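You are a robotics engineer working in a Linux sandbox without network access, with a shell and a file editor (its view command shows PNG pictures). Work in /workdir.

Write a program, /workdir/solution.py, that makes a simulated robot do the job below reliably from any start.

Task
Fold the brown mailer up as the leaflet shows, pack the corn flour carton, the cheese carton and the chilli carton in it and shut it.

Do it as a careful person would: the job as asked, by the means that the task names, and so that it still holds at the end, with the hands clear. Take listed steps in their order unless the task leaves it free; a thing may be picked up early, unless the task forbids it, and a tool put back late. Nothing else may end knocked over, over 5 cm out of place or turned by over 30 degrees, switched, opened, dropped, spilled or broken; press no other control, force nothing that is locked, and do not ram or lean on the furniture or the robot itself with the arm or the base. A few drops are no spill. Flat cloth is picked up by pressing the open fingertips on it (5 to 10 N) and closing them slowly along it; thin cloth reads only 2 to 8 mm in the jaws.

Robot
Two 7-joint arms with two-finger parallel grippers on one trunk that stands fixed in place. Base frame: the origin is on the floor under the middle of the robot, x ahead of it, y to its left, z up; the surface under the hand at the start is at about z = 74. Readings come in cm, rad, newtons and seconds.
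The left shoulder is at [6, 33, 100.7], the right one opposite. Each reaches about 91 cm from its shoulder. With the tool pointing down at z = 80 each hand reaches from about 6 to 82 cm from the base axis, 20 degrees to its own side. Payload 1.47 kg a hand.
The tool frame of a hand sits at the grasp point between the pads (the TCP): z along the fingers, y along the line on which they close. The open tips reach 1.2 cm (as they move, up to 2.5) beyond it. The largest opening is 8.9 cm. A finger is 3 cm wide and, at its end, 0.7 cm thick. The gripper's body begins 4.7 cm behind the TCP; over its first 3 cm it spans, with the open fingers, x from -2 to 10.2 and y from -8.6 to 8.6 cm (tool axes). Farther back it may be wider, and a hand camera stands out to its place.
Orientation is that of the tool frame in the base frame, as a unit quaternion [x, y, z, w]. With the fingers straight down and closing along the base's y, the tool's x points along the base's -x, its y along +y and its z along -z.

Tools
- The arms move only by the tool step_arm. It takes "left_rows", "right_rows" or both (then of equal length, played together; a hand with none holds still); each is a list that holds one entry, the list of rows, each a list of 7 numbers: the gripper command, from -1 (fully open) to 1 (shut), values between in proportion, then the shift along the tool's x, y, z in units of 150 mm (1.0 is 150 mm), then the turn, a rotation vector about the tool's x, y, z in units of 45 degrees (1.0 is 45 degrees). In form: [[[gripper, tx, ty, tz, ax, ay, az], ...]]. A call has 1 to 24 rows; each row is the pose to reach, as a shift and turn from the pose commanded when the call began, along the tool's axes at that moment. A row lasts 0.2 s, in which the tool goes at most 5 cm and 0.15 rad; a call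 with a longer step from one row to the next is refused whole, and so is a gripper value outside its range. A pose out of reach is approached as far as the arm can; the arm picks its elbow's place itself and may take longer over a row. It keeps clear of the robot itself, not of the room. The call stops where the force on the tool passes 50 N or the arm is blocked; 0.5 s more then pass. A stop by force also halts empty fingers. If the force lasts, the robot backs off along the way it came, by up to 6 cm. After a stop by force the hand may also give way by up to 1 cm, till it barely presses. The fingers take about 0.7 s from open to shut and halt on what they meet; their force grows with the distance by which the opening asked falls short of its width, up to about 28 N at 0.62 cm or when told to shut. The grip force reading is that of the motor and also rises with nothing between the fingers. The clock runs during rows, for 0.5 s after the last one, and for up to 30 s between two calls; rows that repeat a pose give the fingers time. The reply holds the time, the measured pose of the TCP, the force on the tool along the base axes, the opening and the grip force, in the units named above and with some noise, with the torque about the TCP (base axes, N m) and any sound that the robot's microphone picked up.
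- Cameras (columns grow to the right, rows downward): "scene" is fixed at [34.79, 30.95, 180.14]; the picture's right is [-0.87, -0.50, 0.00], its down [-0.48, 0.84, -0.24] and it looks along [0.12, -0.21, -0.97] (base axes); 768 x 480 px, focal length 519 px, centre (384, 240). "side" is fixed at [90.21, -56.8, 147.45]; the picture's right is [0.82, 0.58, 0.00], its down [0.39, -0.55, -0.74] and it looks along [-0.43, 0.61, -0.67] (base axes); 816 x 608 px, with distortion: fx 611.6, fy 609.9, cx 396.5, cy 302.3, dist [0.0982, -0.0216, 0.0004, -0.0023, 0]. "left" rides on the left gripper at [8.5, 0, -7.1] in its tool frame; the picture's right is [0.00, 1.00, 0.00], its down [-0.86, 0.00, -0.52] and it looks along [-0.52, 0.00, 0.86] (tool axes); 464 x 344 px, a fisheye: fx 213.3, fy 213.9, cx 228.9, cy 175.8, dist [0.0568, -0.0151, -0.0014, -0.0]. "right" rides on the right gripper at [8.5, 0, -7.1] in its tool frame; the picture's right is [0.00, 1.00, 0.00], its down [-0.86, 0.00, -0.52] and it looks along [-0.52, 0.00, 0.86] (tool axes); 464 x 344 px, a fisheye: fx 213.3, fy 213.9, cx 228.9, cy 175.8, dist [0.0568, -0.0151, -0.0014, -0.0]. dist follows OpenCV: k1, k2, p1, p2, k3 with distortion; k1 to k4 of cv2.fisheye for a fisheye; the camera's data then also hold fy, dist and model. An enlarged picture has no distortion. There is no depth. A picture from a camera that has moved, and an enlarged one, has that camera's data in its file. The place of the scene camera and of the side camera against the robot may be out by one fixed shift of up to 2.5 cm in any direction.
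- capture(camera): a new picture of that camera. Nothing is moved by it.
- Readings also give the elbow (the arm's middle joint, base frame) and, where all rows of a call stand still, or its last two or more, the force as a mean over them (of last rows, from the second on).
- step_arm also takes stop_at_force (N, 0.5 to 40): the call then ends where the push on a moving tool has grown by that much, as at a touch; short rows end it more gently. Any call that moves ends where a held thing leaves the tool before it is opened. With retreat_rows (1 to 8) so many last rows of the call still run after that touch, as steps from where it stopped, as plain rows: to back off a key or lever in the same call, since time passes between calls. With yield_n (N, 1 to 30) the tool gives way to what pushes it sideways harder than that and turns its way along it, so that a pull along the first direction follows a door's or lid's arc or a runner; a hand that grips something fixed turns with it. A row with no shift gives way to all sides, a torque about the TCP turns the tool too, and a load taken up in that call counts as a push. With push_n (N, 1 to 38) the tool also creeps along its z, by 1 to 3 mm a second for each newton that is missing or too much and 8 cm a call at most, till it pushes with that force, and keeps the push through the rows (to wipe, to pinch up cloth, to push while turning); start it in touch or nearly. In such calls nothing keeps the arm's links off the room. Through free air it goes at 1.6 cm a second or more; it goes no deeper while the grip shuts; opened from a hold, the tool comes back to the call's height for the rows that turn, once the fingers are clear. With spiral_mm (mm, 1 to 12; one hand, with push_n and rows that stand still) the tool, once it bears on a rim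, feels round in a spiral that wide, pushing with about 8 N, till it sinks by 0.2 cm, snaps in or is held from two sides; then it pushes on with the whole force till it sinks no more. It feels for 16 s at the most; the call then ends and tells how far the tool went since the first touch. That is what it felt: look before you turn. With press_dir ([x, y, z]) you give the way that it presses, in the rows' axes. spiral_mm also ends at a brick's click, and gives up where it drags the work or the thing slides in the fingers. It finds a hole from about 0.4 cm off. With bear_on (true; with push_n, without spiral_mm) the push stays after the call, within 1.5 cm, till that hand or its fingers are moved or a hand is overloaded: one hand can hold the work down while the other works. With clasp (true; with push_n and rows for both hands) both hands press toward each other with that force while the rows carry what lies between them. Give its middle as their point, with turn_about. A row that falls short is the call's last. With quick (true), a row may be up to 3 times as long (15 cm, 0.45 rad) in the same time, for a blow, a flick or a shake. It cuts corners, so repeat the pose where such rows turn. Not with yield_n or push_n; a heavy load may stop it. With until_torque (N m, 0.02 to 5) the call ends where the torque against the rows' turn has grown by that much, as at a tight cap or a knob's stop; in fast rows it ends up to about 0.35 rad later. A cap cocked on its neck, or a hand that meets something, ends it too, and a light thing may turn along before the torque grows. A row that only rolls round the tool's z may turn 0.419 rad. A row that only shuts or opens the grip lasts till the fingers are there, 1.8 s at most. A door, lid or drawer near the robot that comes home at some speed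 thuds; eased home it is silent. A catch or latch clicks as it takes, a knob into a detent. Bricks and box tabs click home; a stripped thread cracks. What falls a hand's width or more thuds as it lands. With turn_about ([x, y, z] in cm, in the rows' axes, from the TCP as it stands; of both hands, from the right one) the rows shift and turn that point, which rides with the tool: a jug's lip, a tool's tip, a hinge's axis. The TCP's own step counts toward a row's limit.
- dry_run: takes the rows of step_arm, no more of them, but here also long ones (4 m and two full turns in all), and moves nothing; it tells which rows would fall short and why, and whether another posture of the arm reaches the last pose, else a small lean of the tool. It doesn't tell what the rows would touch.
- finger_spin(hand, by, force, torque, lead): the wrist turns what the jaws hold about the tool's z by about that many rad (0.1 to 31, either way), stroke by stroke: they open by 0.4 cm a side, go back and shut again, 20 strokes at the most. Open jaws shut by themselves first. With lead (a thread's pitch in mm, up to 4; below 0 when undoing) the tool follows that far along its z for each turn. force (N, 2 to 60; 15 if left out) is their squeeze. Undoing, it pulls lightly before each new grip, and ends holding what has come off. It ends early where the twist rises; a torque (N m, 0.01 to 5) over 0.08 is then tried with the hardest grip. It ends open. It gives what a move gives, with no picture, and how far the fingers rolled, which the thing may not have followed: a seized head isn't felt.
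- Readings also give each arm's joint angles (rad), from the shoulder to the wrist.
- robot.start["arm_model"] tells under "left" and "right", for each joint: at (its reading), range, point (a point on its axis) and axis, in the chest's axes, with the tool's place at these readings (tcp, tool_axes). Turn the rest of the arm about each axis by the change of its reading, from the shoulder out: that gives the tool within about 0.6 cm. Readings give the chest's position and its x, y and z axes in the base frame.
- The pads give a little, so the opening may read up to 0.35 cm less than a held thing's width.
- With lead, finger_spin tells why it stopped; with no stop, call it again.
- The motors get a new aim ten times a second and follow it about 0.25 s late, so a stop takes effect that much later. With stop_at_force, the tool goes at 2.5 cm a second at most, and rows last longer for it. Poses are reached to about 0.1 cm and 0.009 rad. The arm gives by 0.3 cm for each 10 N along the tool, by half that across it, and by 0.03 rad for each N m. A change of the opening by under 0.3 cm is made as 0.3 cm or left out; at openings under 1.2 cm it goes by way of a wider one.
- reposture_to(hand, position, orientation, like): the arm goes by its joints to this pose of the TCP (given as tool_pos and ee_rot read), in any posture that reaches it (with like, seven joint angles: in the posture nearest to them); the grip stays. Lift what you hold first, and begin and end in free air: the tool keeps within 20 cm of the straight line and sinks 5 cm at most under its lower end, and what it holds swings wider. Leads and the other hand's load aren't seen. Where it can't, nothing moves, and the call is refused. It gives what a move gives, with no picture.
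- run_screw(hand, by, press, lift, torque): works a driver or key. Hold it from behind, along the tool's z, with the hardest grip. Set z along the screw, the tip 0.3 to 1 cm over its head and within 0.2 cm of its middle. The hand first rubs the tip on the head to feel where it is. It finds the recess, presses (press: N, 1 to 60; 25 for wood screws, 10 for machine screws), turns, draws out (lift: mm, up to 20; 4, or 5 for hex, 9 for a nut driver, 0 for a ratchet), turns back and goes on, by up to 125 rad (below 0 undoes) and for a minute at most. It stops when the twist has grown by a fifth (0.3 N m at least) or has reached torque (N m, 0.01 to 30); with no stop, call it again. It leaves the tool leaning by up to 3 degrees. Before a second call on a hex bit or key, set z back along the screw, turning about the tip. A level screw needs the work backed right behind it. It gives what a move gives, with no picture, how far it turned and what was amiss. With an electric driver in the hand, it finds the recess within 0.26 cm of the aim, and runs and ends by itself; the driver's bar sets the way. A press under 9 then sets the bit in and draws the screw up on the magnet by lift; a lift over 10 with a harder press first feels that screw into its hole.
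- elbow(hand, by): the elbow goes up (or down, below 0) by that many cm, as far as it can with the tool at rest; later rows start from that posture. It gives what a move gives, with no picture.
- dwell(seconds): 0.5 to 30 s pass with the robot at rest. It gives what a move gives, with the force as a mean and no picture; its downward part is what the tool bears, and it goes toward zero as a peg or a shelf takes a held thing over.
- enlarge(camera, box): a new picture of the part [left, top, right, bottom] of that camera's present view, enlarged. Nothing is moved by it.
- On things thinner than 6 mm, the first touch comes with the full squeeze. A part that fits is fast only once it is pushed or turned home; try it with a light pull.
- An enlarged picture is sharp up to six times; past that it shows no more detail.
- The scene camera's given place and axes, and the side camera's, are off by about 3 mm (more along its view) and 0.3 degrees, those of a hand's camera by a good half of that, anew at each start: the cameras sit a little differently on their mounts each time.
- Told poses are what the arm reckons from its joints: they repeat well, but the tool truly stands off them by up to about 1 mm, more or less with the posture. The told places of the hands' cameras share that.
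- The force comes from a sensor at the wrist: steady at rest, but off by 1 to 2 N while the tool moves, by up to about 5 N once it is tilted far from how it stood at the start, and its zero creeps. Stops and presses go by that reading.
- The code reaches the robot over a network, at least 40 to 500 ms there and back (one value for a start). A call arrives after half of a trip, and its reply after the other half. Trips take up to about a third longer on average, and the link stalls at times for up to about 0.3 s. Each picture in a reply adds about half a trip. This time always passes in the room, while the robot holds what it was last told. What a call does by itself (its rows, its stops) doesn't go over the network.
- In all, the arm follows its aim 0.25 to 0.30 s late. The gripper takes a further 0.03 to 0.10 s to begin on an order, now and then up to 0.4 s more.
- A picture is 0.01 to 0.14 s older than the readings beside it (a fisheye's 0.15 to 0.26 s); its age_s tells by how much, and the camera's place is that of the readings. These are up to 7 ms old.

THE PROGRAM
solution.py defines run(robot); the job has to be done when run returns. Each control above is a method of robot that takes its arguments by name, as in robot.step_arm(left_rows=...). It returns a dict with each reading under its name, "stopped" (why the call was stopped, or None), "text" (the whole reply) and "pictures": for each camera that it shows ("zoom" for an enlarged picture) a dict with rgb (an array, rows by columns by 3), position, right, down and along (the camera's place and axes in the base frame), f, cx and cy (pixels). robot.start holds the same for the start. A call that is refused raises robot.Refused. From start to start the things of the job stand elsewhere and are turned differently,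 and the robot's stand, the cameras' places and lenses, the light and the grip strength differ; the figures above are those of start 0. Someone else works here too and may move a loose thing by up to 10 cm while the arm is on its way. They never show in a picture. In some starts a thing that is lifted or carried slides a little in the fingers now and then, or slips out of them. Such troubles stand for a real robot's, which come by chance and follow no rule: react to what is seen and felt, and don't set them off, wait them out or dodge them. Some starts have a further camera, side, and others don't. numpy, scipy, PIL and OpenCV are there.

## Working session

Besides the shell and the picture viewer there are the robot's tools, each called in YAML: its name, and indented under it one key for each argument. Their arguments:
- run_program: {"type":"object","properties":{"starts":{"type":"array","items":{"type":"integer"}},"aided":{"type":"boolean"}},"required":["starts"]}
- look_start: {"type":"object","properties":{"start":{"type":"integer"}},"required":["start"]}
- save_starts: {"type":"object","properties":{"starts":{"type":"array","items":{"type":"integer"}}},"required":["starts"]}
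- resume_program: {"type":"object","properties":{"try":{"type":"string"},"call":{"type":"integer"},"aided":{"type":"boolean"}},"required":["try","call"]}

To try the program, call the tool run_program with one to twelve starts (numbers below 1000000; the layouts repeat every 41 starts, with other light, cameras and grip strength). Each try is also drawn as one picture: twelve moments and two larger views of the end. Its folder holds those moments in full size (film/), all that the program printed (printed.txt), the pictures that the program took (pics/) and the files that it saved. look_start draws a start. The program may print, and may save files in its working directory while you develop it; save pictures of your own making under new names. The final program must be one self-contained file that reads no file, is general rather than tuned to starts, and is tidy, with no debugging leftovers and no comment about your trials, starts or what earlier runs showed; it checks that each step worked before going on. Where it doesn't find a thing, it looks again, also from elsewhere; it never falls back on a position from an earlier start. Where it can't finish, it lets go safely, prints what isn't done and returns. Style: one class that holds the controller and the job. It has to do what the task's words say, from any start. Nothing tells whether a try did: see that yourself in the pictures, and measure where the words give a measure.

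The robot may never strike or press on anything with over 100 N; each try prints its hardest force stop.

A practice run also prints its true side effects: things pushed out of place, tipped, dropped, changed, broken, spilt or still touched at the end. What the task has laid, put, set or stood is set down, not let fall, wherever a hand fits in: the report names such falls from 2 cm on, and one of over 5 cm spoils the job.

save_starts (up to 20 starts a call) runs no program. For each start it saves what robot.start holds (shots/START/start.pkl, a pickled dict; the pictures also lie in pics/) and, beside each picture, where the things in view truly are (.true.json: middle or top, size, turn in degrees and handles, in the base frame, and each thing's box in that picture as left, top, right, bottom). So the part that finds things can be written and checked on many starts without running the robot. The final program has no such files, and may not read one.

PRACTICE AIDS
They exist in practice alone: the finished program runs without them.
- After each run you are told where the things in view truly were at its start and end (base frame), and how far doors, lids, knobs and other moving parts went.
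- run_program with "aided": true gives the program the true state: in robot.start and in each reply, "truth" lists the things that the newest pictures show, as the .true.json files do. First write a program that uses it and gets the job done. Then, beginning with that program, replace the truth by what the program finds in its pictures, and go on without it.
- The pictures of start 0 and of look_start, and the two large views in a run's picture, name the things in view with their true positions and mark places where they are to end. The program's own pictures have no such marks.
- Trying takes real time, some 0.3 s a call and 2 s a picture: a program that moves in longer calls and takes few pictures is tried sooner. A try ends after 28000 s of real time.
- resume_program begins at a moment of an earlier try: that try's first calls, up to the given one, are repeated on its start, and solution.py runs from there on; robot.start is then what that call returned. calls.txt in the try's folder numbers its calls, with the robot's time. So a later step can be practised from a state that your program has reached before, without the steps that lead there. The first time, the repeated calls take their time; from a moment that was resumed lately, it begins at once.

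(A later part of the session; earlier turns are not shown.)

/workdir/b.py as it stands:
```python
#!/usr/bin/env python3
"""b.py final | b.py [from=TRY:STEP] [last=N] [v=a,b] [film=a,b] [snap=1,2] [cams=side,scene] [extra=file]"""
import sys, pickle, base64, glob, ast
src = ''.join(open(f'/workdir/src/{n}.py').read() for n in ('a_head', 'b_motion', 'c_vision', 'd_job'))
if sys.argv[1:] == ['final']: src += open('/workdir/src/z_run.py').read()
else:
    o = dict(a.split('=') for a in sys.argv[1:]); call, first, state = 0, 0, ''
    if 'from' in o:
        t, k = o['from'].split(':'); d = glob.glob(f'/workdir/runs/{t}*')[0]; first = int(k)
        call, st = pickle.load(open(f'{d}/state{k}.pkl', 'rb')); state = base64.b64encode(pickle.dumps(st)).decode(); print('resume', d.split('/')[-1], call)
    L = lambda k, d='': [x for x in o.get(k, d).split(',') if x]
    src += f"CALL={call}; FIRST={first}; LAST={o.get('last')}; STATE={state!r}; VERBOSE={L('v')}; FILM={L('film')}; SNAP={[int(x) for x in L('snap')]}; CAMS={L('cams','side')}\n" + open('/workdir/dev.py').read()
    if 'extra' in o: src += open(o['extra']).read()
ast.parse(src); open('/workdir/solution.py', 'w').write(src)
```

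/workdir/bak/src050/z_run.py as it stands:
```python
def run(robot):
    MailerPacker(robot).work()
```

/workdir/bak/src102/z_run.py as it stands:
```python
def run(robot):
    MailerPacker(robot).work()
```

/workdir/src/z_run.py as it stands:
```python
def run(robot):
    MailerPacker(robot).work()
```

```bash
cd /workdir; cut -c1-135 runs/107*/log.txt | grep -v "^  loc"
```

```text
11 packing the corn flour #220 t=0 real=0
  inbox corn [-3.  -0.7] true(-3.0,-0.6,z75.3,0)
   #241 drag:563 l:[ 3.  -0.7  5.5] F[-0.7 -0.3 -0.5] w0.0 g22.9 r:[ 9.1 -2.   7.1] F[ 2.9 -3.  10.1] w0.0 g21.5 
   #242 drag:564 l:[ 3.1 -0.8  3.3] F[-0.9 -0.3 -0.7] w0.0 g22.9 r:[ 9.1 -2.   7.1] F[ 2.7 -2.8  9.9] w0.0 g21.2 
   #243 drag:564 l:[ 3.1 -0.7  2.5] F[ 1.9 -1.9  6.5] w0.0 g21.7 r:[ 9.1 -2.   7.1] F[ 2.7 -2.7  9.8] w0.0 g20.8 
   #244 drag:564 l:[ 3.1 -0.7  2.5] F[ 1.2 -1.3  4.5] w0.0 g21.2 r:[ 9.1 -2.   7.1] F[ 2.8 -2.7  9.8] w0.0 g21.7 
   #245 drag:565 l:[2.9 0.8 2.4] F[-0.1 -1.3  6.8] w0.0 g21.9 r:[ 9.1 -2.   7.1] F[ 2.6 -2.3  9.8] w0.0 g21.0 
   #246 drag:566 l:[3.  0.7 5. ] F[-0.5 -0.9 -1.2] w0.0 g22.8 r:[ 9.1 -2.   7.1] F[ 2.9 -2.7 10. ] w0.0 g21.1 
  inbox corn [-2.8  0.6] true(-2.8,0.7,z75.3,-1)
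  inbox corn [-5.9  0.6] true(-5.9,0.7,z75.3,0)
12 packing the cheese #260 t=533 real=84
  inbox chee [ 2.8 -1.2] true(2.8,-1.1,z75.2,0)
   #281 drag:563 l:[ 9.3 -1.3  7. ] F[ 0.2 -2.6  9.6] w0.0 g23.3 r:[ 2.8 -1.2  5.5] F[-0.4 -0.6  0.5] w0.0 g19.7 
   #282 drag:564 l:[ 9.3 -1.3  7. ] F[-0.  -2.3  9.5] w0.0 g22.6 r:[ 2.8 -1.2  4.2] F[-0.2 -0.4  0.8] w0.0 g19.3 
   #283 drag:564 l:[ 9.3 -1.3  7. ] F[ 0.4 -2.6  9.7] w0.0 g22.9 r:[ 2.9 -1.2  2.9] F[ 0.2 -0.4  0.7] w0.0 g20.0 
   #284 drag:564 l:[ 9.3 -1.3  7. ] F[ 0.1 -2.3  9.4] w0.0 g22.5 r:[ 2.9 -1.2  2.2] F[ 1.4 -1.3  5.9] w0.0 g22.2 
   #285 drag:564 l:[ 9.3 -1.3  7. ] F[ 0.1 -2.2  9.3] w0.0 g22.6 r:[ 2.9 -1.2  2.2] F[ 1.6 -1.4  5.8] w0.0 g22.0 
   #286 drag:565 l:[ 9.3 -1.3  7. ] F[ 0.2 -2.3  9.3] w0.0 g22.8 r:[2.6 0.5 2.2] F[-0.1 -3.1  5.6] w0.0 g22.4 
   #287 drag:566 l:[ 9.3 -1.3  7. ] F[-0.  -1.9  9.5] w0.0 g22.2 r:[2.6 0.5 5.2] F[ 0.3 -0.1  0.7] w0.0 g20.0 
  inbox chee [2.5 0.6] true(2.5,0.6,z75.2,1)
  inbox chee [6.3 0.4] true(6.4,0.5,z75.2,0)
13 packing the chilli #301 t=601 real=228
   #313 lay:1390 l:[ 9.6 -1.5  7. ] F[ 2.  -0.9 10.8] w0.0 g22.3 r:[14.6 -0.6  0.8] F[ 9.5 -6.9 29.7] w3.97 g9.5 ['SHORT right 1.1cm 2d
   #314 lay:1390 l:[ 9.6 -1.5  7. ] F[ 2.4 -1.1 10.9] w0.0 g22.5 r:[14.6 -0.6  0.8] F[15.3 -8.  30.7] w4.47 g0.0 ['SHORT right 1.0cm 3d
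  inbox chil None true(14.4,0.9,z74.9,1)
   #323 drag:563 r:[14.2  1.1  5.5] F[-0.6 -0.6  0.4] w0.0 g21.9 
   #324 drag:564 r:[14.2  1.1  3.9] F[-0.6 -0.1  0.6] w0.0 g21.9 
   #325 drag:564 r:[14.2  1.1  2.6] F[-0.1 -0.4  0.7] w0.0 g22.4 
   #326 drag:564 r:[14.1  1.1  1.9] F[-0.7 -1.3  4.1] w0.0 g22.3 
   #327 drag:564 r:[14.1  1.1  1.9] F[-0.2 -2.1  6.3] w0.0 g21.8 
   #328 drag:565 r:[25.   1.2  1.9] F[-0.9  0.5  5.1] w0.0 g22.0 
   #329 drag:566 r:[25.   1.2  4.9] F[-0.3 -0.4  0.1] w0.0 g22.1 
  inbox chil [0.4 1.1] true(0.3,1.1,z75.2,0)
14 folding the tuck and the wings #354 t=692 real=398
  [end #383] M45.5,-3.2,-89 LBE=90 LFE=90 LIW=89 LLW=88 LOW=90 LWT=90 RFE=90 RIW=91 RLW=92 ROW=90 RWT=89
15 shutting the lid #383 t=774 real=664
  [end #396] M45.2,-3.2,-89 LBE=90 LFE=90 LIW=89 LLW=89 LOW=90 LWT=90 RFE=90 RIW=91 RLW=92 ROW=90 RWT=89
DONE #396 t=797 real=710
```

```bash
cd /workdir; ./b.py final; cp -r src bak/src108; cp solution.py bak/solution_108.py; python3 -m pyflakes solution.py 2>&1 | head; awk 'length>125' solution.py | wc -l
```

```text
python3.13: No module named pyflakes
3
```

run_program:
  starts: [86,104,41,43,44,46,47,48,49,51]

```text
start 86: the program ran to its end; ended at 719 s after 346 calls; force stops 0; side effects: none; picture: runs/108_start86/film.png
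truly, at the start (base frame, cm): brown mailer middle [50.1, 6.3, 74.1], turned -76.0 degrees; corn flour carton middle [52.9, 39.4, 75.0], turned -48.0 degrees; brown mailer inside top [50.5, 6.4, 74.3], turned -76.0 degrees; cheese carton middle [46.7, -38.4, 74.9], turned 112.0 degrees; chilli carton middle [64.1, -35.6, 74.9], turned -41.0 degrees; brown mailer left outer wall middle [46.7, 20.0, 74.1], turned to 0.0 degrees (shut 90.0, open 0.0); brown mailer left front ear middle [37.6, 16.9, 74.1], turned to -0.0 degrees (shut 90.0, open 0.0); brown mailer left wall top middle [45.8, 23.4, 74.1], turned to 0.0 degrees (shut 90.0, open 0.0); brown mailer front wall middle [40.8, 3.9, 74.1], turned to 0.0 degrees (shut 90.0, open 0.0); brown mailer left inner wall middle [45.0, 26.9, 74.1], turned to 0.0 degrees (shut 90.0, open 0.0); brown mailer left back ear middle [56.1, 21.6, 74.1], turned to 0.0 degrees (shut 90.0, open 0.0); brown mailer back wall middle [59.5, 8.6, 74.1], turned to -0.0 degrees (shut 90.0, open 0.0); brown mailer right front ear middle [44.1, -9.0, 74.1], turned to -0.0 degrees (shut 90.0, open 0.0); brown mailer right inner wall middle [55.3, -14.3, 74.1], turned to 0.0 degrees (shut 90.0, open 0.0); brown mailer right wall top middle [54.4, -10.9, 74.1], turned to 0.0 degrees (shut 90.0, open 0.0); brown mailer left lid wing middle [65.8, 22.7, 74.1], turned to 0.0 degrees (shut 90.0, open 0.0)
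truly, at the end (base frame, cm): brown mailer middle [48.3, -3.5, 74.1], turned -91.0 degrees; corn flour carton middle [49.0, 2.7, 75.3], turned 177.0 degrees; brown mailer inside top [48.7, -3.5, 74.3], turned -91.0 degrees; cheese carton middle [48.4, -10.3, 75.2], turned 179.0 degrees; chilli carton middle [48.0, -4.0, 75.2], turned -2.0 degrees; brown mailer right wall top middle [48.0, -14.1, 80.7], turned to 88.2 degrees (shut 90.0, open 0.0); brown mailer left wall top middle [48.5, 7.0, 80.7], turned to 90.2 degrees (shut 90.0, open 0.0); brown mailer right outer wall middle [48.0, -14.4, 77.4], turned to 89.6 degrees (shut 90.0, open 0.0); brown mailer left outer wall middle [48.5, 7.3, 77.4], turned to 89.6 degrees (shut 90.0, open 0.0); brown mailer left front ear middle [45.0, 7.1, 77.3], turned to 89.6 degrees (shut 90.0, open 0.0); brown mailer right front ear middle [44.5, -14.0, 77.3], turned to 89.6 degrees (shut 90.0, open 0.0); brown mailer right lid wing middle [48.0, -13.3, 78.0], turned to 89.1 degrees (shut 90.0, open 0.0); brown mailer left lid wing middle [48.5, 6.1, 78.0], turned to 90.9 degrees (shut 90.0, open 0.0); brown mailer right inner wall middle [48.0, -13.7, 77.5], turned to 91.1 degrees (shut 90.0, open 0.0); brown mailer left inner wall middle [48.5, 6.6, 77.4], turned to 89.2 degrees (shut 90.0, open 0.0); brown mailer right back ear middle [51.5, -14.1, 77.2], turned to 89.6 degrees (shut 90.0, open 0.0)
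truly, parts that move: brown mailer left outer wall turns from 90 (shut) to 0 (open) degrees: 0 at the start, 0 to 91.1 on the way, 89.6 at the end; brown mailer left front ear turns from 90 (shut) to 0 (open) degrees: -0 at the start, -3 to 172 on the way, 89.6 at the end; brown mailer left wall top turns from 90 (shut) to 0 (open) degrees: 0 at the start, -0.1 to 99.2 on the way, 90.2 at the end; brown mailer front wall turns from 90 (shut) to 0 (open) degrees: 0 at the start, 0 to 135.3 on the way, 89.2 at the end; brown mailer left inner wall turns from 90 (shut) to 0 (open) degrees: 0 at the start, 0 to 109.1 on the way, 89.2 at the end; brown mailer left back ear turns from 90 (shut) to 0 (open) degrees: 0 at the start, -5.1 to 165.9 on the way, 89.6 at the end; brown mailer back wall turns from 90 (shut) to 0 (open) degrees: -0 at the start, -0 to 137.8 on the way, 91.2 at the end; brown mailer right front ear turns from 90 (shut) to 0 (open) degrees: -0 at the start, -3 to 163.5 on the way, 89.6 at the end
The mailer is folded, packed and shut.

start 104: the program ran to its end; ended at 726 s after 355 calls; force stops 0; side effects: none; picture: runs/108_start104/film.png
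truly, at the start (base frame, cm): brown mailer middle [47.8, -0.3, 74.1], turned -108.0 degrees; corn flour carton middle [52.5, 39.2, 75.0], turned -171.0 degrees; brown mailer inside top [48.2, -0.5, 74.3], turned -108.0 degrees; cheese carton middle [41.1, -32.6, 74.9], turned -60.0 degrees; chilli carton middle [58.6, -37.4, 74.9], turned -129.0 degrees; brown mailer left front ear middle [43.0, 15.3, 74.1], turned to -0.0 degrees (shut 90.0, open 0.0); brown mailer left outer wall middle [52.2, 13.0, 74.1], turned to 0.0 degrees (shut 90.0, open 0.0); brown mailer left wall top middle [53.4, 16.4, 74.1], turned to 0.0 degrees (shut 90.0, open 0.0); brown mailer front wall middle [38.7, 2.7, 74.1], turned to 0.0 degrees (shut 90.0, open 0.0); brown mailer left inner wall middle [54.5, 19.8, 74.1], turned to 0.0 degrees (shut 90.0, open 0.0); brown mailer left back ear middle [61.0, 9.4, 74.1], turned to 0.0 degrees (shut 90.0, open 0.0); brown mailer right inner wall middle [41.1, -20.5, 74.1], turned to 0.0 degrees (shut 90.0, open 0.0); brown mailer back wall middle [57.0, -3.4, 74.1], turned to -0.0 degrees (shut 90.0, open 0.0); brown mailer right wall top middle [42.3, -17.1, 74.1], turned to 0.0 degrees (shut 90.0, open 0.0); brown mailer right outer wall middle [43.4, -13.7, 74.1], turned to 0.0 degrees (shut 90.0, open 0.0); brown mailer right back ear middle [52.6, -16.0, 74.1], turned to 0.0 degrees (shut 90.0, open 0.0)
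truly, at the end (base frame, cm): brown mailer middle [46.6, -3.1, 74.1], turned -90.0 degrees; corn flour carton middle [47.2, 3.1, 75.3], turned 179.0 degrees; brown mailer inside top [47.0, -3.1, 74.3], turned -90.0 degrees; cheese carton middle [46.8, -9.9, 75.2], turned 1.0 degrees; chilli carton middle [47.0, -3.5, 75.2], turned 1.0 degrees; brown mailer left wall top middle [46.6, 7.4, 80.7], turned to 88.0 degrees (shut 90.0, open 0.0); brown mailer right wall top middle [46.7, -13.7, 80.7], turned to 89.1 degrees (shut 90.0, open 0.0); brown mailer left outer wall middle [46.6, 7.7, 77.4], turned to 89.6 degrees (shut 90.0, open 0.0); brown mailer right outer wall middle [46.7, -14.0, 77.4], turned to 89.6 degrees (shut 90.0, open 0.0); brown mailer left front ear middle [43.0, 7.4, 77.3], turned to 89.6 degrees (shut 90.0, open 0.0); brown mailer left lid wing middle [46.6, 6.6, 78.0], turned to 89.1 degrees (shut 90.0, open 0.0); brown mailer right front ear middle [43.1, -13.7, 77.3], turned to 89.6 degrees (shut 90.0, open 0.0); brown mailer right lid wing middle [46.7, -12.9, 78.0], turned to 89.1 degrees (shut 90.0, open 0.0); brown mailer left inner wall middle [46.6, 7.0, 77.5], turned to 91.4 degrees (shut 90.0, open 0.0); brown mailer right inner wall middle [46.7, -13.3, 77.5], turned to 90.2 degrees (shut 90.0, open 0.0); brown mailer left back ear middle [50.0, 7.4, 77.2], turned to 89.6 degrees (shut 90.0, open 0.0)
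truly, parts that move: brown mailer left front ear turns from 90 (shut) to 0 (open) degrees: -0 at the start, -5.7 to 169.2 on the way, 89.6 at the end; brown mailer left outer wall turns from 90 (shut) to 0 (open) degrees: 0 at the start, 0 to 90.5 on the way, 89.6 at the end; brown mailer left wall top turns from 90 (shut) to 0 (open) degrees: 0 at the start, -0.1 to 99.3 on the way, 88 at the end; brown mailer front wall turns from 90 (shut) to 0 (open) degrees: 0 at the start, 0 to 137 on the way, 89.2 at the end; brown mailer left inner wall turns from 90 (shut) to 0 (open) degrees: 0 at the start, 0 to 109.2 on the way, 91.4 at the end; brown mailer left back ear turns from 90 (shut) to 0 (open) degrees: 0 at the start, -5.1 to 165.4 on the way, 89.6 at the end; brown mailer right inner wall turns from 90 (shut) to 0 (open) degrees: 0 at the start, -0.1 to 109.3 on the way, 90.2 at the end; brown mailer back wall turns from 90 (shut) to 0 (open) degrees: -0 at the start, -0 to 137.9 on the way, 91.2 at the end
The mailer is folded, packed and shut.

start 41: the program ran to its end; ended at 743 s after 347 calls; force stops 0; side effects: none; picture: runs/108_start41/film.png
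truly, at the start (base frame, cm): brown mailer middle [52.5, 4.4, 74.1], turned -52.0 degrees; corn flour carton middle [36.8, 36.1, 75.0], turned 119.0 degrees; brown mailer inside top [52.9, 4.6, 74.3], turned -52.0 degrees; cheese carton middle [59.7, -28.3, 74.9], turned 85.0 degrees; chilli carton middle [47.9, -27.6, 74.9], turned -75.0 degrees; brown mailer left outer wall middle [43.8, 15.4, 74.1], turned to 0.0 degrees (shut 90.0, open 0.0); brown mailer right inner wall middle [65.7, -12.3, 74.1], turned to 0.0 degrees (shut 90.0, open 0.0); brown mailer right front ear middle [53.4, -12.0, 74.1], turned to -0.0 degrees (shut 90.0, open 0.0); brown mailer left wall top middle [41.6, 18.2, 74.1], turned to 0.0 degrees (shut 90.0, open 0.0); brown mailer right wall top middle [63.5, -9.5, 74.1], turned to 0.0 degrees (shut 90.0, open 0.0); brown mailer left front ear middle [36.8, 8.9, 74.1], turned to -0.0 degrees (shut 90.0, open 0.0); brown mailer left inner wall middle [39.4, 21.0, 74.1], turned to 0.0 degrees (shut 90.0, open 0.0); brown mailer left back ear middle [51.7, 20.7, 74.1], turned to 0.0 degrees (shut 90.0, open 0.0); brown mailer right outer wall middle [61.3, -6.7, 74.1], turned to 0.0 degrees (shut 90.0, open 0.0); brown mailer front wall middle [45.0, -1.6, 74.1], turned to 0.0 degrees (shut 90.0, open 0.0); brown mailer back wall middle [60.1, 10.3, 74.1], turned to -0.0 degrees (shut 90.0, open 0.0)
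truly, at the end (base frame, cm): brown mailer middle [43.8, -3.6, 74.1], turned -87.0 degrees; corn flour carton middle [43.6, 2.8, 75.3], turned 1.0 degrees; brown mailer inside top [44.2, -3.6, 74.3], turned -87.0 degrees; brown mailer left wall top middle [43.2, 6.9, 80.7], turned to 90.2 degrees (shut 90.0, open 0.0); brown mailer right wall top middle [44.3, -14.1, 80.7], turned to 88.7 degrees (shut 90.0, open 0.0); brown mailer left outer wall middle [43.2, 7.2, 77.4], turned to 89.6 degrees (shut 90.0, open 0.0); brown mailer left front ear middle [39.7, 6.7, 77.3], turned to 89.6 degrees (shut 90.0, open 0.0); brown mailer left lid wing middle [43.3, 6.1, 78.0], turned to 89.1 degrees (shut 90.0, open 0.0); brown mailer right outer wall middle [44.3, -14.4, 77.4], turned to 89.6 degrees (shut 90.0, open 0.0); brown mailer left inner wall middle [43.3, 6.5, 77.4], turned to 89.2 degrees (shut 90.0, open 0.0); brown mailer right lid wing middle [44.3, -13.3, 78.0], turned to 89.1 degrees (shut 90.0, open 0.0); brown mailer right inner wall middle [44.3, -13.7, 77.5], turned to 90.7 degrees (shut 90.0, open 0.0); brown mailer left back ear middle [46.7, 7.1, 77.2], turned to 89.6 degrees (shut 90.0, open 0.0); brown mailer right back ear middle [47.8, -13.9, 77.2], turned to 89.6 degrees (shut 90.0, open 0.0); brown mailer lid middle [43.8, -3.6, 80.4], turned to 90.9 degrees (shut 90.0, open 0.0); brown mailer front wall middle [37.3, -3.9, 77.4], turned to 89.2 degrees (shut 90.0, open 0.0)
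truly, parts that move: brown mailer left outer wall turns from 90 (shut) to 0 (open) degrees: 0 at the start, -0.1 to 90.9 on the way, 89.6 at the end; brown mailer right inner wall turns from 90 (shut) to 0 (open) degrees: 0 at the start, 0 to 110.1 on the way, 90.7 at the end; brown mailer right front ear turns from 90 (shut) to 0 (open) degrees: -0 at the start, -1.2 to 166.5 on the way, 89.6 at the end; brown mailer left wall top turns from 90 (shut) to 0 (open) degrees: 0 at the start, -0.1 to 99.1 on the way, 90.2 at the end; brown mailer right wall top turns from 90 (shut) to 0 (open) degrees: 0 at the start, 0 to 98.6 on the way, 88.7 at the end; brown mailer left front ear turns from 90 (shut) to 0 (open) degrees: -0 at the start, -1.2 to 172 on the way, 89.6 at the end; brown mailer left inner wall turns from 90 (shut) to 0 (open) degrees: 0 at the start, 0 to 108.6 on the way, 89.2 at the end; brown mailer left back ear turns from 90 (shut) to 0 (open) degrees: 0 at the start, -4.9 to 163.6 on the way, 89.6 at the end
The mailer is folded, packed and shut.

start 43: the program ran to its end; ended at 894 s after 399 calls; force stops 0; side effects: none; picture: runs/108_start43/film.png
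truly, at the start (base frame, cm): brown mailer middle [51.6, 3.9, 74.1], turned -150.0 degrees; corn flour carton middle [45.0, 40.5, 75.0], turned 86.0 degrees; brown mailer inside top [51.8, 3.5, 74.3], turned -150.0 degrees; cheese carton middle [40.2, -34.5, 74.9], turned 27.0 degrees; chilli carton middle [36.3, -20.8, 74.9], turned 55.0 degrees; brown mailer front wall middle [46.8, 12.2, 74.1], turned to 0.0 degrees (shut 90.0, open 0.0); brown mailer right front ear middle [35.3, 5.4, 74.1], turned to -0.0 degrees (shut 90.0, open 0.0); brown mailer left front ear middle [58.4, 18.8, 74.1], turned to -0.0 degrees (shut 90.0, open 0.0); brown mailer right outer wall middle [39.4, -3.2, 74.1], turned to 0.0 degrees (shut 90.0, open 0.0); brown mailer right back ear middle [44.9, -11.1, 74.1], turned to 0.0 degrees (shut 90.0, open 0.0); brown mailer left outer wall middle [63.8, 11.0, 74.1], turned to 0.0 degrees (shut 90.0, open 0.0); brown mailer right lid wing middle [50.8, -18.9, 74.1], turned to 0.0 degrees (shut 90.0, open 0.0); brown mailer right wall top middle [36.3, -5.0, 74.1], turned to 0.0 degrees (shut 90.0, open 0.0); brown mailer left wall top middle [66.9, 12.8, 74.1], turned to 0.0 degrees (shut 90.0, open 0.0); brown mailer back wall middle [56.5, -4.5, 74.1], turned to -0.0 degrees (shut 90.0, open 0.0); brown mailer right inner wall middle [33.3, -6.8, 74.1], turned to 0.0 degrees (shut 90.0, open 0.0)
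truly, at the end (base frame, cm): brown mailer middle [45.4, -3.7, 74.1], turned -89.0 degrees; corn flour carton middle [46.4, 2.5, 75.3], turned 0.0 degrees; brown mailer inside top [45.8, -3.7, 74.3], turned -89.0 degrees; cheese carton middle [45.7, -10.3, 75.2], turned -179.0 degrees; chilli carton middle [45.5, -4.2, 75.2], turned -179.0 degrees; brown mailer right wall top middle [45.6, -14.3, 80.7], turned to 87.4 degrees (shut 90.0, open 0.0); brown mailer left wall top middle [45.2, 6.8, 80.7], turned to 89.9 degrees (shut 90.0, open 0.0); brown mailer right outer wall middle [45.6, -14.6, 77.4], turned to 89.6 degrees (shut 90.0, open 0.0); brown mailer left outer wall middle [45.2, 7.1, 77.4], turned to 89.6 degrees (shut 90.0, open 0.0); brown mailer left front ear middle [41.7, 6.7, 77.3], turned to 89.6 degrees (shut 90.0, open 0.0); brown mailer right lid wing middle [45.6, -13.5, 78.0], turned to 89.1 degrees (shut 90.0, open 0.0); brown mailer right front ear middle [42.0, -14.3, 77.3], turned to 89.6 degrees (shut 90.0, open 0.0); brown mailer left lid wing middle [45.3, 6.0, 78.0], turned to 89.1 degrees (shut 90.0, open 0.0); brown mailer right inner wall middle [45.6, -13.9, 77.5], turned to 92.0 degrees (shut 90.0, open 0.0); brown mailer left inner wall middle [45.2, 6.4, 77.5], turned to 89.5 degrees (shut 90.0, open 0.0); brown mailer right back ear middle [49.1, -14.2, 77.2], turned to 89.6 degrees (shut 90.0, open 0.0)
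truly, parts that move: brown mailer front wall turns from 90 (shut) to 0 (open) degrees: 0 at the start, 0 to 136.2 on the way, 89.2 at the end; brown mailer right front ear turns from 90 (shut) to 0 (open) degrees: -0 at the start, -4.5 to 161.5 on the way, 89.6 at the end; brown mailer left front ear turns from 90 (shut) to 0 (open) degrees: -0 at the start, -4.5 to 172 on the way, 89.6 at the end; brown mailer right outer wall turns from 90 (shut) to 0 (open) degrees: 0 at the start, 0 to 95.8 on the way, 89.6 at the end; brown mailer right back ear turns from 90 (shut) to 0 (open) degrees: 0 at the start, -4.6 to 155.1 on the way, 89.6 at the end; brown mailer left outer wall turns from 90 (shut) to 0 (open) degrees: 0 at the start, 0 to 91.9 on the way, 89.6 at the end; brown mailer right lid wing turns from 90 (shut) to 0 (open) degrees: 0 at the start, -0.4 to 162.7 on the way, 89.1 at the end; brown mailer right wall top turns from 90 (shut) to 0 (open) degrees: 0 at the start, 0 to 92.8 on the way, 87.4 at the end
The mailer is folded, packed and shut.

start 44: the program ran to its end; ended at 856 s after 370 calls; force stops 0; side effects: none; picture: runs/108_start44/film.png
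truly, at the start (base frame, cm): brown mailer middle [42.4, -6.5, 74.1], turned -107.0 degrees; corn flour carton middle [59.8, 26.0, 75.0], turned 57.0 degrees; brown mailer inside top [42.8, -6.6, 74.3], turned -107.0 degrees; cheese carton middle [47.6, -34.3, 74.9], turned -83.0 degrees; chilli carton middle [62.5, -44.9, 74.9], turned 7.0 degrees; brown mailer left outer wall middle [46.5, 7.1, 74.1], turned to 0.0 degrees (shut 90.0, open 0.0); brown mailer left wall top middle [47.5, 10.5, 74.1], turned to 0.0 degrees (shut 90.0, open 0.0); brown mailer left inner wall middle [48.5, 13.9, 74.1], turned to 0.0 degrees (shut 90.0, open 0.0); brown mailer left front ear middle [37.1, 9.1, 74.1], turned to -0.0 degrees (shut 90.0, open 0.0); brown mailer left back ear middle [55.4, 3.6, 74.1], turned to 0.0 degrees (shut 90.0, open 0.0); brown mailer right inner wall middle [36.3, -26.8, 74.1], turned to 0.0 degrees (shut 90.0, open 0.0); brown mailer right wall top middle [37.4, -23.4, 74.1], turned to 0.0 degrees (shut 90.0, open 0.0); brown mailer right outer wall middle [38.4, -20.0, 74.1], turned to 0.0 degrees (shut 90.0, open 0.0); brown mailer front wall middle [33.2, -3.7, 74.1], turned to 0.0 degrees (shut 90.0, open 0.0); brown mailer back wall middle [51.7, -9.2, 74.1], turned to -0.0 degrees (shut 90.0, open 0.0); brown mailer right back ear middle [47.7, -22.0, 74.1], turned to 0.0 degrees (shut 90.0, open 0.0)
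truly, at the end (base frame, cm): brown mailer middle [46.1, -4.3, 74.1], turned -90.0 degrees; corn flour carton middle [46.4, 2.0, 75.3], turned -1.0 degrees; brown mailer inside top [46.5, -4.3, 74.3], turned -90.0 degrees; cheese carton middle [46.3, -10.9, 75.2], turned 0.0 degrees; chilli carton middle [46.6, -4.6, 75.2], turned 0.0 degrees; brown mailer right wall top middle [46.2, -14.8, 80.6], turned to 90.5 degrees (shut 90.0, open 0.0); brown mailer left wall top middle [46.1, 6.3, 80.6], turned to 93.7 degrees (shut 90.0, open 0.0); brown mailer right outer wall middle [46.2, -15.1, 77.4], turned to 89.6 degrees (shut 90.0, open 0.0); brown mailer left outer wall middle [46.1, 6.6, 77.4], turned to 89.6 degrees (shut 90.0, open 0.0); brown mailer left front ear middle [42.5, 6.2, 77.3], turned to 89.6 degrees (shut 90.0, open 0.0); brown mailer right lid wing middle [46.2, -14.0, 78.0], turned to 89.1 degrees (shut 90.0, open 0.0); brown mailer left lid wing middle [46.1, 5.5, 78.0], turned to 89.1 degrees (shut 90.0, open 0.0); brown mailer right front ear middle [42.6, -14.8, 77.3], turned to 89.6 degrees (shut 90.0, open 0.0); brown mailer right inner wall middle [46.2, -14.4, 77.4], turned to 88.9 degrees (shut 90.0, open 0.0); brown mailer left inner wall middle [46.1, 5.9, 77.4], turned to 85.7 degrees (shut 90.0, open 0.0); brown mailer right back ear middle [49.6, -14.7, 77.2], turned to 89.6 degrees (shut 90.0, open 0.0)
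truly, parts that move: brown mailer left outer wall turns from 90 (shut) to 0 (open) degrees: 0 at the start, -3 to 91.4 on the way, 89.6 at the end; brown mailer left wall top turns from 90 (shut) to 0 (open) degrees: 0 at the start, -0.1 to 99.3 on the way, 93.7 at the end; brown mailer left inner wall turns from 90 (shut) to 0 (open) degrees: 0 at the start, 0 to 106.6 on the way, 85.7 at the end; brown mailer left front ear turns from 90 (shut) to 0 (open) degrees: -0 at the start, -5.7 to 171.8 on the way, 89.6 at the end; brown mailer left back ear turns from 90 (shut) to 0 (open) degrees: 0 at the start, -4.5 to 165.5 on the way, 89.6 at the end; brown mailer right inner wall turns from 90 (shut) to 0 (open) degrees: 0 at the start, -0.1 to 110 on the way, 88.9 at the end; brown mailer right wall top turns from 90 (shut) to 0 (open) degrees: 0 at the start, 0 to 99.1 on the way, 90.5 at the end; brown mailer right outer wall turns from 90 (shut) to 0 (open) degrees: 0 at the start, 0 to 96.3 on the way, 89.6 at the end
The mailer is folded, packed and shut.

start 46: the program ran to its end; ended at 721 s after 348 calls; force stops 0; side effects: none; picture: runs/108_start46/film.png
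truly, at the start (base frame, cm): brown mailer middle [50.5, -0.4, 74.1], turned -91.0 degrees; corn flour carton middle [55.0, 45.3, 75.0], turned 151.0 degrees; brown mailer inside top [50.9, -0.4, 74.3], turned -91.0 degrees; cheese carton middle [57.3, -39.1, 74.9], turned 90.0 degrees; chilli carton middle [67.8, -29.7, 74.9], turned -7.0 degrees; brown mailer left front ear middle [41.1, 13.1, 74.1], turned to -0.0 degrees (shut 90.0, open 0.0); brown mailer left outer wall middle [50.6, 13.7, 74.1], turned to 0.0 degrees (shut 90.0, open 0.0); brown mailer left wall top middle [50.7, 17.3, 74.1], turned to 0.0 degrees (shut 90.0, open 0.0); brown mailer front wall middle [40.8, -0.3, 74.1], turned to 0.0 degrees (shut 90.0, open 0.0); brown mailer left inner wall middle [50.7, 20.8, 74.1], turned to 0.0 degrees (shut 90.0, open 0.0); brown mailer left back ear middle [60.1, 12.8, 74.1], turned to 0.0 degrees (shut 90.0, open 0.0); brown mailer right inner wall middle [50.2, -21.6, 74.1], turned to 0.0 degrees (shut 90.0, open 0.0); brown mailer right wall top middle [50.3, -18.1, 74.1], turned to 0.0 degrees (shut 90.0, open 0.0); brown mailer back wall middle [60.1, -0.5, 74.1], turned to -0.0 degrees (shut 90.0, open 0.0); brown mailer right outer wall middle [50.3, -14.5, 74.1], turned to 0.0 degrees (shut 90.0, open 0.0); brown mailer right back ear middle [59.8, -13.9, 74.1], turned to 0.0 degrees (shut 90.0, open 0.0)
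truly, at the end (base frame, cm): brown mailer middle [50.5, -2.9, 74.1], turned -89.0 degrees; corn flour carton middle [50.7, 3.3, 75.3], turned 0.0 degrees; cheese carton middle [50.9, -9.7, 75.2], turned -178.0 degrees; chilli carton middle [50.7, -3.5, 75.2], turned 1.0 degrees; brown mailer right wall top middle [50.7, -13.4, 80.7], turned to 84.6 degrees (shut 90.0, open 0.0); brown mailer left wall top middle [50.3, 7.7, 80.7], turned to 90.3 degrees (shut 90.0, open 0.0); brown mailer right outer wall middle [50.7, -13.7, 77.4], turned to 89.6 degrees (shut 90.0, open 0.0); brown mailer left outer wall middle [50.3, 8.0, 77.4], turned to 89.6 degrees (shut 90.0, open 0.0); brown mailer left lid wing middle [50.3, 6.9, 78.0], turned to 89.1 degrees (shut 90.0, open 0.0); brown mailer left front ear middle [46.7, 7.6, 77.3], turned to 89.6 degrees (shut 90.0, open 0.0); brown mailer right lid wing middle [50.7, -12.6, 78.0], turned to 89.1 degrees (shut 90.0, open 0.0); brown mailer right inner wall middle [50.7, -13.0, 77.5], turned to 94.8 degrees (shut 90.0, open 0.0); brown mailer left inner wall middle [50.3, 7.3, 77.4], turned to 89.1 degrees (shut 90.0, open 0.0); brown mailer left back ear middle [53.7, 7.7, 77.2], turned to 89.6 degrees (shut 90.0, open 0.0); brown mailer lid middle [50.5, -2.9, 80.4], turned to 90.9 degrees (shut 90.0, open 0.0); brown mailer front wall middle [44.0, -3.0, 77.4], turned to 89.2 degrees (shut 90.0, open 0.0)
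truly, parts that move: brown mailer left front ear turns from 90 (shut) to 0 (open) degrees: -0 at the start, -0.3 to 172 on the way, 89.6 at the end; brown mailer left outer wall turns from 90 (shut) to 0 (open) degrees: 0 at the start, 0 to 91.7 on the way, 89.6 at the end; brown mailer left wall top turns from 90 (shut) to 0 (open) degrees: 0 at the start, -0.1 to 99.2 on the way, 90.3 at the end; brown mailer front wall turns from 90 (shut) to 0 (open) degrees: 0 at the start, 0 to 132.8 on the way, 89.2 at the end; brown mailer left inner wall turns from 90 (shut) to 0 (open) degrees: 0 at the start, 0 to 108.9 on the way, 89.1 at the end; brown mailer left back ear turns from 90 (shut) to 0 (open) degrees: 0 at the start, -4.9 to 163.7 on the way, 89.6 at the end; brown mailer right inner wall turns from 90 (shut) to 0 (open) degrees: 0 at the start, 0 to 110.2 on the way, 94.8 at the end; brown mailer right wall top turns from 90 (shut) to 0 (open) degrees: 0 at the start, -0.1 to 87.8 on the way, 84.6 at the end
The mailer is folded, packed and shut.

start 47: the program ran to its end; ended at 785 s after 373 calls; force stops 0; side effects: none; picture: runs/108_start47/film.png
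truly, at the start (base frame, cm): brown mailer middle [51.4, 10.6, 74.1], turned -93.0 degrees; corn flour carton middle [52.4, 47.3, 75.0], turned 92.0 degrees; brown mailer inside top [51.8, 10.6, 74.3], turned -93.0 degrees; cheese carton middle [47.2, -25.0, 74.9], turned 36.0 degrees; chilli carton middle [69.6, -19.0, 74.9], turned -163.0 degrees; brown mailer left front ear middle [42.6, 24.4, 74.1], turned to -0.0 degrees (shut 90.0, open 0.0); brown mailer left outer wall middle [52.2, 24.7, 74.1], turned to 0.0 degrees (shut 90.0, open 0.0); brown mailer left wall top middle [52.4, 28.2, 74.1], turned to 0.0 degrees (shut 90.0, open 0.0); brown mailer front wall middle [41.8, 11.1, 74.1], turned to 0.0 degrees (shut 90.0, open 0.0); brown mailer left inner wall middle [52.6, 31.8, 74.1], turned to 0.0 degrees (shut 90.0, open 0.0); brown mailer right front ear middle [41.2, -2.3, 74.1], turned to -0.0 degrees (shut 90.0, open 0.0); brown mailer right inner wall middle [50.3, -10.6, 74.1], turned to 0.0 degrees (shut 90.0, open 0.0); brown mailer right wall top middle [50.5, -7.1, 74.1], turned to 0.0 degrees (shut 90.0, open 0.0); brown mailer right outer wall middle [50.7, -3.5, 74.1], turned to 0.0 degrees (shut 90.0, open 0.0); brown mailer left back ear middle [61.6, 23.4, 74.1], turned to 0.0 degrees (shut 90.0, open 0.0); brown mailer back wall middle [61.1, 10.1, 74.1], turned to -0.0 degrees (shut 90.0, open 0.0)
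truly, at the end (base frame, cm): brown mailer middle [46.8, -3.4, 74.1], turned -87.0 degrees; corn flour carton middle [47.0, 2.6, 75.3], turned 1.0 degrees; brown mailer inside top [47.2, -3.3, 74.3], turned -87.0 degrees; cheese carton middle [47.1, -9.9, 75.2], turned -176.0 degrees; chilli carton middle [46.9, -3.8, 75.2], turned 4.0 degrees; brown mailer left wall top middle [46.2, 7.2, 80.7], turned to 89.4 degrees (shut 90.0, open 0.0); brown mailer right wall top middle [47.4, -13.9, 80.7], turned to 89.5 degrees (shut 90.0, open 0.0); brown mailer left outer wall middle [46.2, 7.5, 77.4], turned to 89.6 degrees (shut 90.0, open 0.0); brown mailer left front ear middle [42.7, 6.9, 77.3], turned to 89.6 degrees (shut 90.0, open 0.0); brown mailer right outer wall middle [47.4, -14.2, 77.4], turned to 89.6 degrees (shut 90.0, open 0.0); brown mailer right front ear middle [43.8, -14.0, 77.3], turned to 89.6 degrees (shut 90.0, open 0.0); brown mailer left lid wing middle [46.3, 6.3, 78.0], turned to 91.5 degrees (shut 90.0, open 0.0); brown mailer left inner wall middle [46.3, 6.8, 77.5], turned to 90.0 degrees (shut 90.0, open 0.0); brown mailer right lid wing middle [47.4, -13.1, 78.0], turned to 89.1 degrees (shut 90.0, open 0.0); brown mailer right inner wall middle [47.4, -13.5, 77.5], turned to 89.9 degrees (shut 90.0, open 0.0); brown mailer left back ear middle [49.7, 7.3, 77.2], turned to 89.6 degrees (shut 90.0, open 0.0)
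truly, parts that move: brown mailer left front ear turns from 90 (shut) to 0 (open) degrees: -0 at the start, -0 to 172 on the way, 89.6 at the end; brown mailer left outer wall turns from 90 (shut) to 0 (open) degrees: 0 at the start, 0 to 91.8 on the way, 89.6 at the end; brown mailer left wall top turns from 90 (shut) to 0 (open) degrees: 0 at the start, -0.1 to 99.3 on the way, 89.4 at the end; brown mailer front wall turns from 90 (shut) to 0 (open) degrees: 0 at the start, 0 to 131.5 on the way, 89.2 at the end; brown mailer left inner wall turns from 90 (shut) to 0 (open) degrees: 0 at the start, 0 to 108.7 on the way, 90 at the end; brown mailer right front ear turns from 90 (shut) to 0 (open) degrees: -0 at the start, -0 to 167.2 on the way, 89.6 at the end; brown mailer right inner wall turns from 90 (shut) to 0 (open) degrees: 0 at the start, -0.1 to 108.7 on the way, 89.9 at the end; brown mailer right wall top turns from 90 (shut) to 0 (open) degrees: 0 at the start, 0 to 96.1 on the way, 89.5 at the end
The mailer is folded, packed and shut.

start 48: the program ran to its end; ended at 746 s after 369 calls; force stops 0; side effects: none; picture: runs/108_start48/film.png
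truly, at the start (base frame, cm): brown mailer middle [37.2, 10.0, 74.1], turned -68.0 degrees; corn flour carton middle [43.5, 39.2, 75.0], turned -10.0 degrees; brown mailer inside top [37.5, 10.1, 74.3], turned -68.0 degrees; cheese carton middle [35.0, -21.1, 74.9], turned -58.0 degrees; chilli carton middle [60.0, -31.4, 74.9], turned -48.0 degrees; brown mailer left back ear middle [41.0, 25.9, 74.1], turned to 0.0 degrees (shut 90.0, open 0.0); brown mailer back wall middle [46.1, 13.6, 74.1], turned to -0.0 degrees (shut 90.0, open 0.0); brown mailer left lid wing middle [50.5, 28.4, 74.1], turned to 0.0 degrees (shut 90.0, open 0.0); brown mailer lid middle [54.9, 17.1, 74.1], turned to -0.0 degrees (shut 90.0, open 0.0); brown mailer left outer wall middle [31.9, 23.1, 74.1], turned to 0.0 degrees (shut 90.0, open 0.0); brown mailer right inner wall middle [45.1, -9.7, 74.1], turned to 0.0 degrees (shut 90.0, open 0.0); brown mailer left wall top middle [30.6, 26.4, 74.1], turned to 0.0 degrees (shut 90.0, open 0.0); brown mailer right wall top middle [43.8, -6.4, 74.1], turned to 0.0 degrees (shut 90.0, open 0.0); brown mailer left inner wall middle [29.2, 29.7, 74.1], turned to 0.0 degrees (shut 90.0, open 0.0); brown mailer right front ear middle [33.3, -6.0, 74.1], turned to -0.0 degrees (shut 90.0, open 0.0); brown mailer right outer wall middle [42.4, -3.1, 74.1], turned to 0.0 degrees (shut 90.0, open 0.0)
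truly, at the end (base frame, cm): brown mailer middle [45.7, -3.2, 74.1], turned -87.0 degrees; corn flour carton middle [46.1, 3.1, 75.3], turned 2.0 degrees; brown mailer inside top [46.1, -3.2, 74.3], turned -87.0 degrees; cheese carton middle [45.9, -9.7, 75.2], turned 3.0 degrees; chilli carton middle [45.6, -3.4, 75.2], turned 2.0 degrees; brown mailer right wall top middle [46.2, -13.7, 80.7], turned to 87.4 degrees (shut 90.0, open 0.0); brown mailer left wall top middle [45.2, 7.3, 80.6], turned to 91.0 degrees (shut 90.0, open 0.0); brown mailer right outer wall middle [46.2, -14.1, 77.4], turned to 89.6 degrees (shut 90.0, open 0.0); brown mailer left outer wall middle [45.2, 7.6, 77.4], turned to 89.6 degrees (shut 90.0, open 0.0); brown mailer right front ear middle [42.6, -13.9, 77.3], turned to 89.6 degrees (shut 90.0, open 0.0); brown mailer right lid wing middle [46.1, -13.0, 78.0], turned to 89.1 degrees (shut 90.0, open 0.0); brown mailer left front ear middle [41.7, 7.1, 77.3], turned to 89.6 degrees (shut 90.0, open 0.0); brown mailer left lid wing middle [45.3, 6.5, 78.0], turned to 89.1 degrees (shut 90.0, open 0.0); brown mailer right inner wall middle [46.1, -13.4, 77.5], turned to 92.0 degrees (shut 90.0, open 0.0); brown mailer left inner wall middle [45.2, 6.9, 77.4], turned to 88.3 degrees (shut 90.0, open 0.0); brown mailer right back ear middle [49.6, -13.6, 77.2], turned to 89.6 degrees (shut 90.0, open 0.0)
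truly, parts that move: brown mailer left back ear turns from 90 (shut) to 0 (open) degrees: 0 at the start, -4.8 to 160.3 on the way, 89.6 at the end; brown mailer back wall turns from 90 (shut) to 0 (open) degrees: -0 at the start, -0 to 137.8 on the way, 91.2 at the end; brown mailer left lid wing turns from 90 (shut) to 0 (open) degrees: 0 at the start, -0.8 to 164.7 on the way, 89.1 at the end; brown mailer lid turns from 90 (shut) to 0 (open) degrees: -0 at the start, -19.9 to 91 on the way, 90.9 at the end; brown mailer left outer wall turns from 90 (shut) to 0 (open) degrees: 0 at the start, 0 to 90.6 on the way, 89.6 at the end; brown mailer right inner wall turns from 90 (shut) to 0 (open) degrees: 0 at the start, -0.1 to 109 on the way, 92 at the end; brown mailer left wall top turns from 90 (shut) to 0 (open) degrees: 0 at the start, -0.1 to 99.3 on the way, 91 at the end; brown mailer right wall top turns from 90 (shut) to 0 (open) degrees: 0 at the start, 0 to 91.3 on the way, 87.4 at the end
The mailer is folded, packed and shut.

start 49: the program ran to its end; ended at 758 s after 357 calls; force stops 0; side effects: none; picture: runs/108_start49/film.png
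truly, at the start (base frame, cm): brown mailer middle [45.7, 7.2, 74.1], turned -52.0 degrees; corn flour carton middle [48.2, 50.8, 75.0], turned 64.0 degrees; brown mailer inside top [46.1, 7.4, 74.3], turned -52.0 degrees; cheese carton middle [50.1, -28.1, 74.9], turned 129.0 degrees; chilli carton middle [64.9, -16.7, 74.9], turned 27.0 degrees; brown mailer right front ear middle [46.3, -9.2, 74.1], turned to -0.0 degrees (shut 90.0, open 0.0); brown mailer left lid wing middle [53.6, 28.5, 74.1], turned to 0.0 degrees (shut 90.0, open 0.0); brown mailer right outer wall middle [54.3, -4.0, 74.1], turned to 0.0 degrees (shut 90.0, open 0.0); brown mailer right wall top middle [56.5, -6.9, 74.1], turned to 0.0 degrees (shut 90.0, open 0.0); brown mailer right inner wall middle [58.7, -9.7, 74.1], turned to 0.0 degrees (shut 90.0, open 0.0); brown mailer left back ear middle [45.1, 23.6, 74.1], turned to 0.0 degrees (shut 90.0, open 0.0); brown mailer front wall middle [38.1, 1.3, 74.1], turned to 0.0 degrees (shut 90.0, open 0.0); brown mailer tuck flap middle [68.2, 24.4, 74.1], turned to -0.0 degrees (shut 90.0, open 0.0); brown mailer lid middle [60.9, 18.8, 74.1], turned to -0.0 degrees (shut 90.0, open 0.0); brown mailer back wall middle [53.4, 13.0, 74.1], turned to -0.0 degrees (shut 90.0, open 0.0); brown mailer right back ear middle [61.4, 2.4, 74.1], turned to 0.0 degrees (shut 90.0, open 0.0)
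truly, at the end (base frame, cm): brown mailer middle [46.2, -3.0, 74.1], turned -87.0 degrees; corn flour carton middle [46.3, 3.0, 75.3], turned 2.0 degrees; brown mailer inside top [46.6, -3.0, 74.3], turned -87.0 degrees; cheese carton middle [47.0, -9.6, 75.2], turned -177.0 degrees; chilli carton middle [46.8, -3.5, 75.2], turned -177.0 degrees; brown mailer right wall top middle [46.7, -13.5, 80.7], turned to 87.4 degrees (shut 90.0, open 0.0); brown mailer left wall top middle [45.7, 7.5, 80.7], turned to 90.0 degrees (shut 90.0, open 0.0); brown mailer right outer wall middle [46.7, -13.9, 77.4], turned to 89.6 degrees (shut 90.0, open 0.0); brown mailer right front ear middle [43.1, -13.7, 77.3], turned to 89.6 degrees (shut 90.0, open 0.0); brown mailer left outer wall middle [45.7, 7.8, 77.4], turned to 89.6 degrees (shut 90.0, open 0.0); brown mailer right lid wing middle [46.7, -12.7, 78.0], turned to 89.1 degrees (shut 90.0, open 0.0); brown mailer left front ear middle [42.2, 7.3, 77.3], turned to 89.6 degrees (shut 90.0, open 0.0); brown mailer right inner wall middle [46.7, -13.1, 77.5], turned to 92.0 degrees (shut 90.0, open 0.0); brown mailer left lid wing middle [45.8, 6.7, 78.0], turned to 89.7 degrees (shut 90.0, open 0.0); brown mailer left inner wall middle [45.7, 7.1, 77.4], turned to 89.4 degrees (shut 90.0, open 0.0); brown mailer right back ear middle [50.2, -13.4, 77.2], turned to 89.6 degrees (shut 90.0, open 0.0)
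truly, parts that move: brown mailer right front ear turns from 90 (shut) to 0 (open) degrees: -0 at the start, -5.3 to 167.7 on the way, 89.6 at the end; brown mailer left lid wing turns from 90 (shut) to 0 (open) degrees: 0 at the start, -0.7 to 168.2 on the way, 89.7 at the end; brown mailer right outer wall turns from 90 (shut) to 0 (open) degrees: 0 at the start, 0 to 97.7 on the way, 89.6 at the end; brown mailer right wall top turns from 90 (shut) to 0 (open) degrees: 0 at the start, -0.1 to 93 on the way, 87.4 at the end; brown mailer right inner wall turns from 90 (shut) to 0 (open) degrees: 0 at the start, -0.1 to 109.4 on the way, 92 at the end; brown mailer left back ear turns from 90 (shut) to 0 (open) degrees: 0 at the start, -4.8 to 166.8 on the way, 89.6 at the end; brown mailer front wall turns from 90 (shut) to 0 (open) degrees: 0 at the start, 0 to 136.7 on the way, 89.2 at the end; brown mailer tuck flap turns from 90 (shut) to 0 (open) degrees: -0 at the start, -1.4 to 125.7 on the way, 88.7 at the end
The mailer is folded, packed and shut.

start 51: the program ran to its end; ended at 700 s after 336 calls; force stops 0; side effects: none; picture: runs/108_start51/film.png
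truly, at the start (base frame, cm): brown mailer middle [44.3, 1.8, 74.1], turned -72.0 degrees; corn flour carton middle [35.7, 42.6, 75.0], turned -15.0 degrees; brown mailer inside top [44.7, 1.9, 74.3], turned -72.0 degrees; cheese carton middle [49.7, -40.9, 74.9], turned -131.0 degrees; chilli carton middle [35.0, -40.7, 74.9], turned -51.0 degrees; brown mailer left lid wing middle [58.9, 19.2, 74.1], turned to 0.0 degrees (shut 90.0, open 0.0); brown mailer left back ear middle [49.3, 17.4, 74.1], turned to 0.0 degrees (shut 90.0, open 0.0); brown mailer lid middle [62.5, 7.6, 74.1], turned to 0.0 degrees (shut 90.0, open 0.0); brown mailer tuck flap middle [71.2, 10.4, 74.1], turned to -0.0 degrees (shut 90.0, open 0.0); brown mailer back wall middle [53.5, 4.7, 74.1], turned to -0.0 degrees (shut 90.0, open 0.0); brown mailer left outer wall middle [40.0, 15.2, 74.1], turned to 0.0 degrees (shut 90.0, open 0.0); brown mailer left wall top middle [38.9, 18.6, 74.1], turned to 0.0 degrees (shut 90.0, open 0.0); brown mailer left inner wall middle [37.8, 22.0, 74.1], turned to 0.0 degrees (shut 90.0, open 0.0); mailer leaflet middle [86.2, 5.8, 87.3], turned -84.0 degrees; brown mailer right front ear middle [39.3, -13.9, 74.1], turned to -0.0 degrees (shut 90.0, open 0.0); brown mailer right lid wing middle [66.4, -3.9, 74.1], turned to 0.0 degrees (shut 90.0, open 0.0)
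truly, at the end (base frame, cm): brown mailer middle [45.6, -3.6, 74.1], turned -88.0 degrees; corn flour carton middle [46.3, 2.9, 75.3], turned 1.0 degrees; brown mailer inside top [46.0, -3.6, 74.3], turned -88.0 degrees; cheese carton middle [46.2, -10.3, 75.2], turned 2.0 degrees; chilli carton middle [46.2, -4.6, 75.2], turned 0.0 degrees; brown mailer right wall top middle [46.0, -14.2, 80.7], turned to 89.2 degrees (shut 90.0, open 0.0); brown mailer left wall top middle [45.3, 6.9, 80.7], turned to 90.3 degrees (shut 90.0, open 0.0); brown mailer right outer wall middle [46.0, -14.5, 77.4], turned to 89.6 degrees (shut 90.0, open 0.0); brown mailer left outer wall middle [45.2, 7.2, 77.4], turned to 89.6 degrees (shut 90.0, open 0.0); brown mailer right lid wing middle [45.9, -13.4, 78.0], turned to 89.1 degrees (shut 90.0, open 0.0); brown mailer right front ear middle [42.4, -14.3, 77.3], turned to 89.6 degrees (shut 90.0, open 0.0); brown mailer left front ear middle [41.7, 6.7, 77.3], turned to 89.6 degrees (shut 90.0, open 0.0); brown mailer left lid wing middle [45.3, 6.1, 78.0], turned to 89.1 degrees (shut 90.0, open 0.0); brown mailer right inner wall middle [46.0, -13.8, 77.5], turned to 90.1 degrees (shut 90.0, open 0.0); brown mailer left inner wall middle [45.3, 6.5, 77.4], turned to 89.1 degrees (shut 90.0, open 0.0); brown mailer right back ear middle [49.4, -14.0, 77.2], turned to 89.6 degrees (shut 90.0, open 0.0)
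truly, parts that move: brown mailer left lid wing turns from 90 (shut) to 0 (open) degrees: 0 at the start, -0.6 to 169.1 on the way, 89.1 at the end; brown mailer left back ear turns from 90 (shut) to 0 (open) degrees: 0 at the start, -4.6 to 163 on the way, 89.6 at the end; brown mailer lid turns from 90 (shut) to 0 (open) degrees: 0 at the start, -19.2 to 91 on the way, 90.9 at the end; brown mailer tuck flap turns from 90 (shut) to 0 (open) degrees: -0 at the start, -0.4 to 123.2 on the way, 88.7 at the end; brown mailer back wall turns from 90 (shut) to 0 (open) degrees: -0 at the start, -0 to 137.4 on the way, 91.2 at the end; brown mailer left outer wall turns from 90 (shut) to 0 (open) degrees: 0 at the start, 0 to 91.7 on the way, 89.6 at the end; brown mailer left wall top turns from 90 (shut) to 0 (open) degrees: 0 at the start, -0.1 to 99.3 on the way, 90.3 at the end; brown mailer left inner wall turns from 90 (shut) to 0 (open) degrees: 0 at the start, 0 to 109.2 on the way, 89.1 at the end
The mailer is folded, packed and shut.
```

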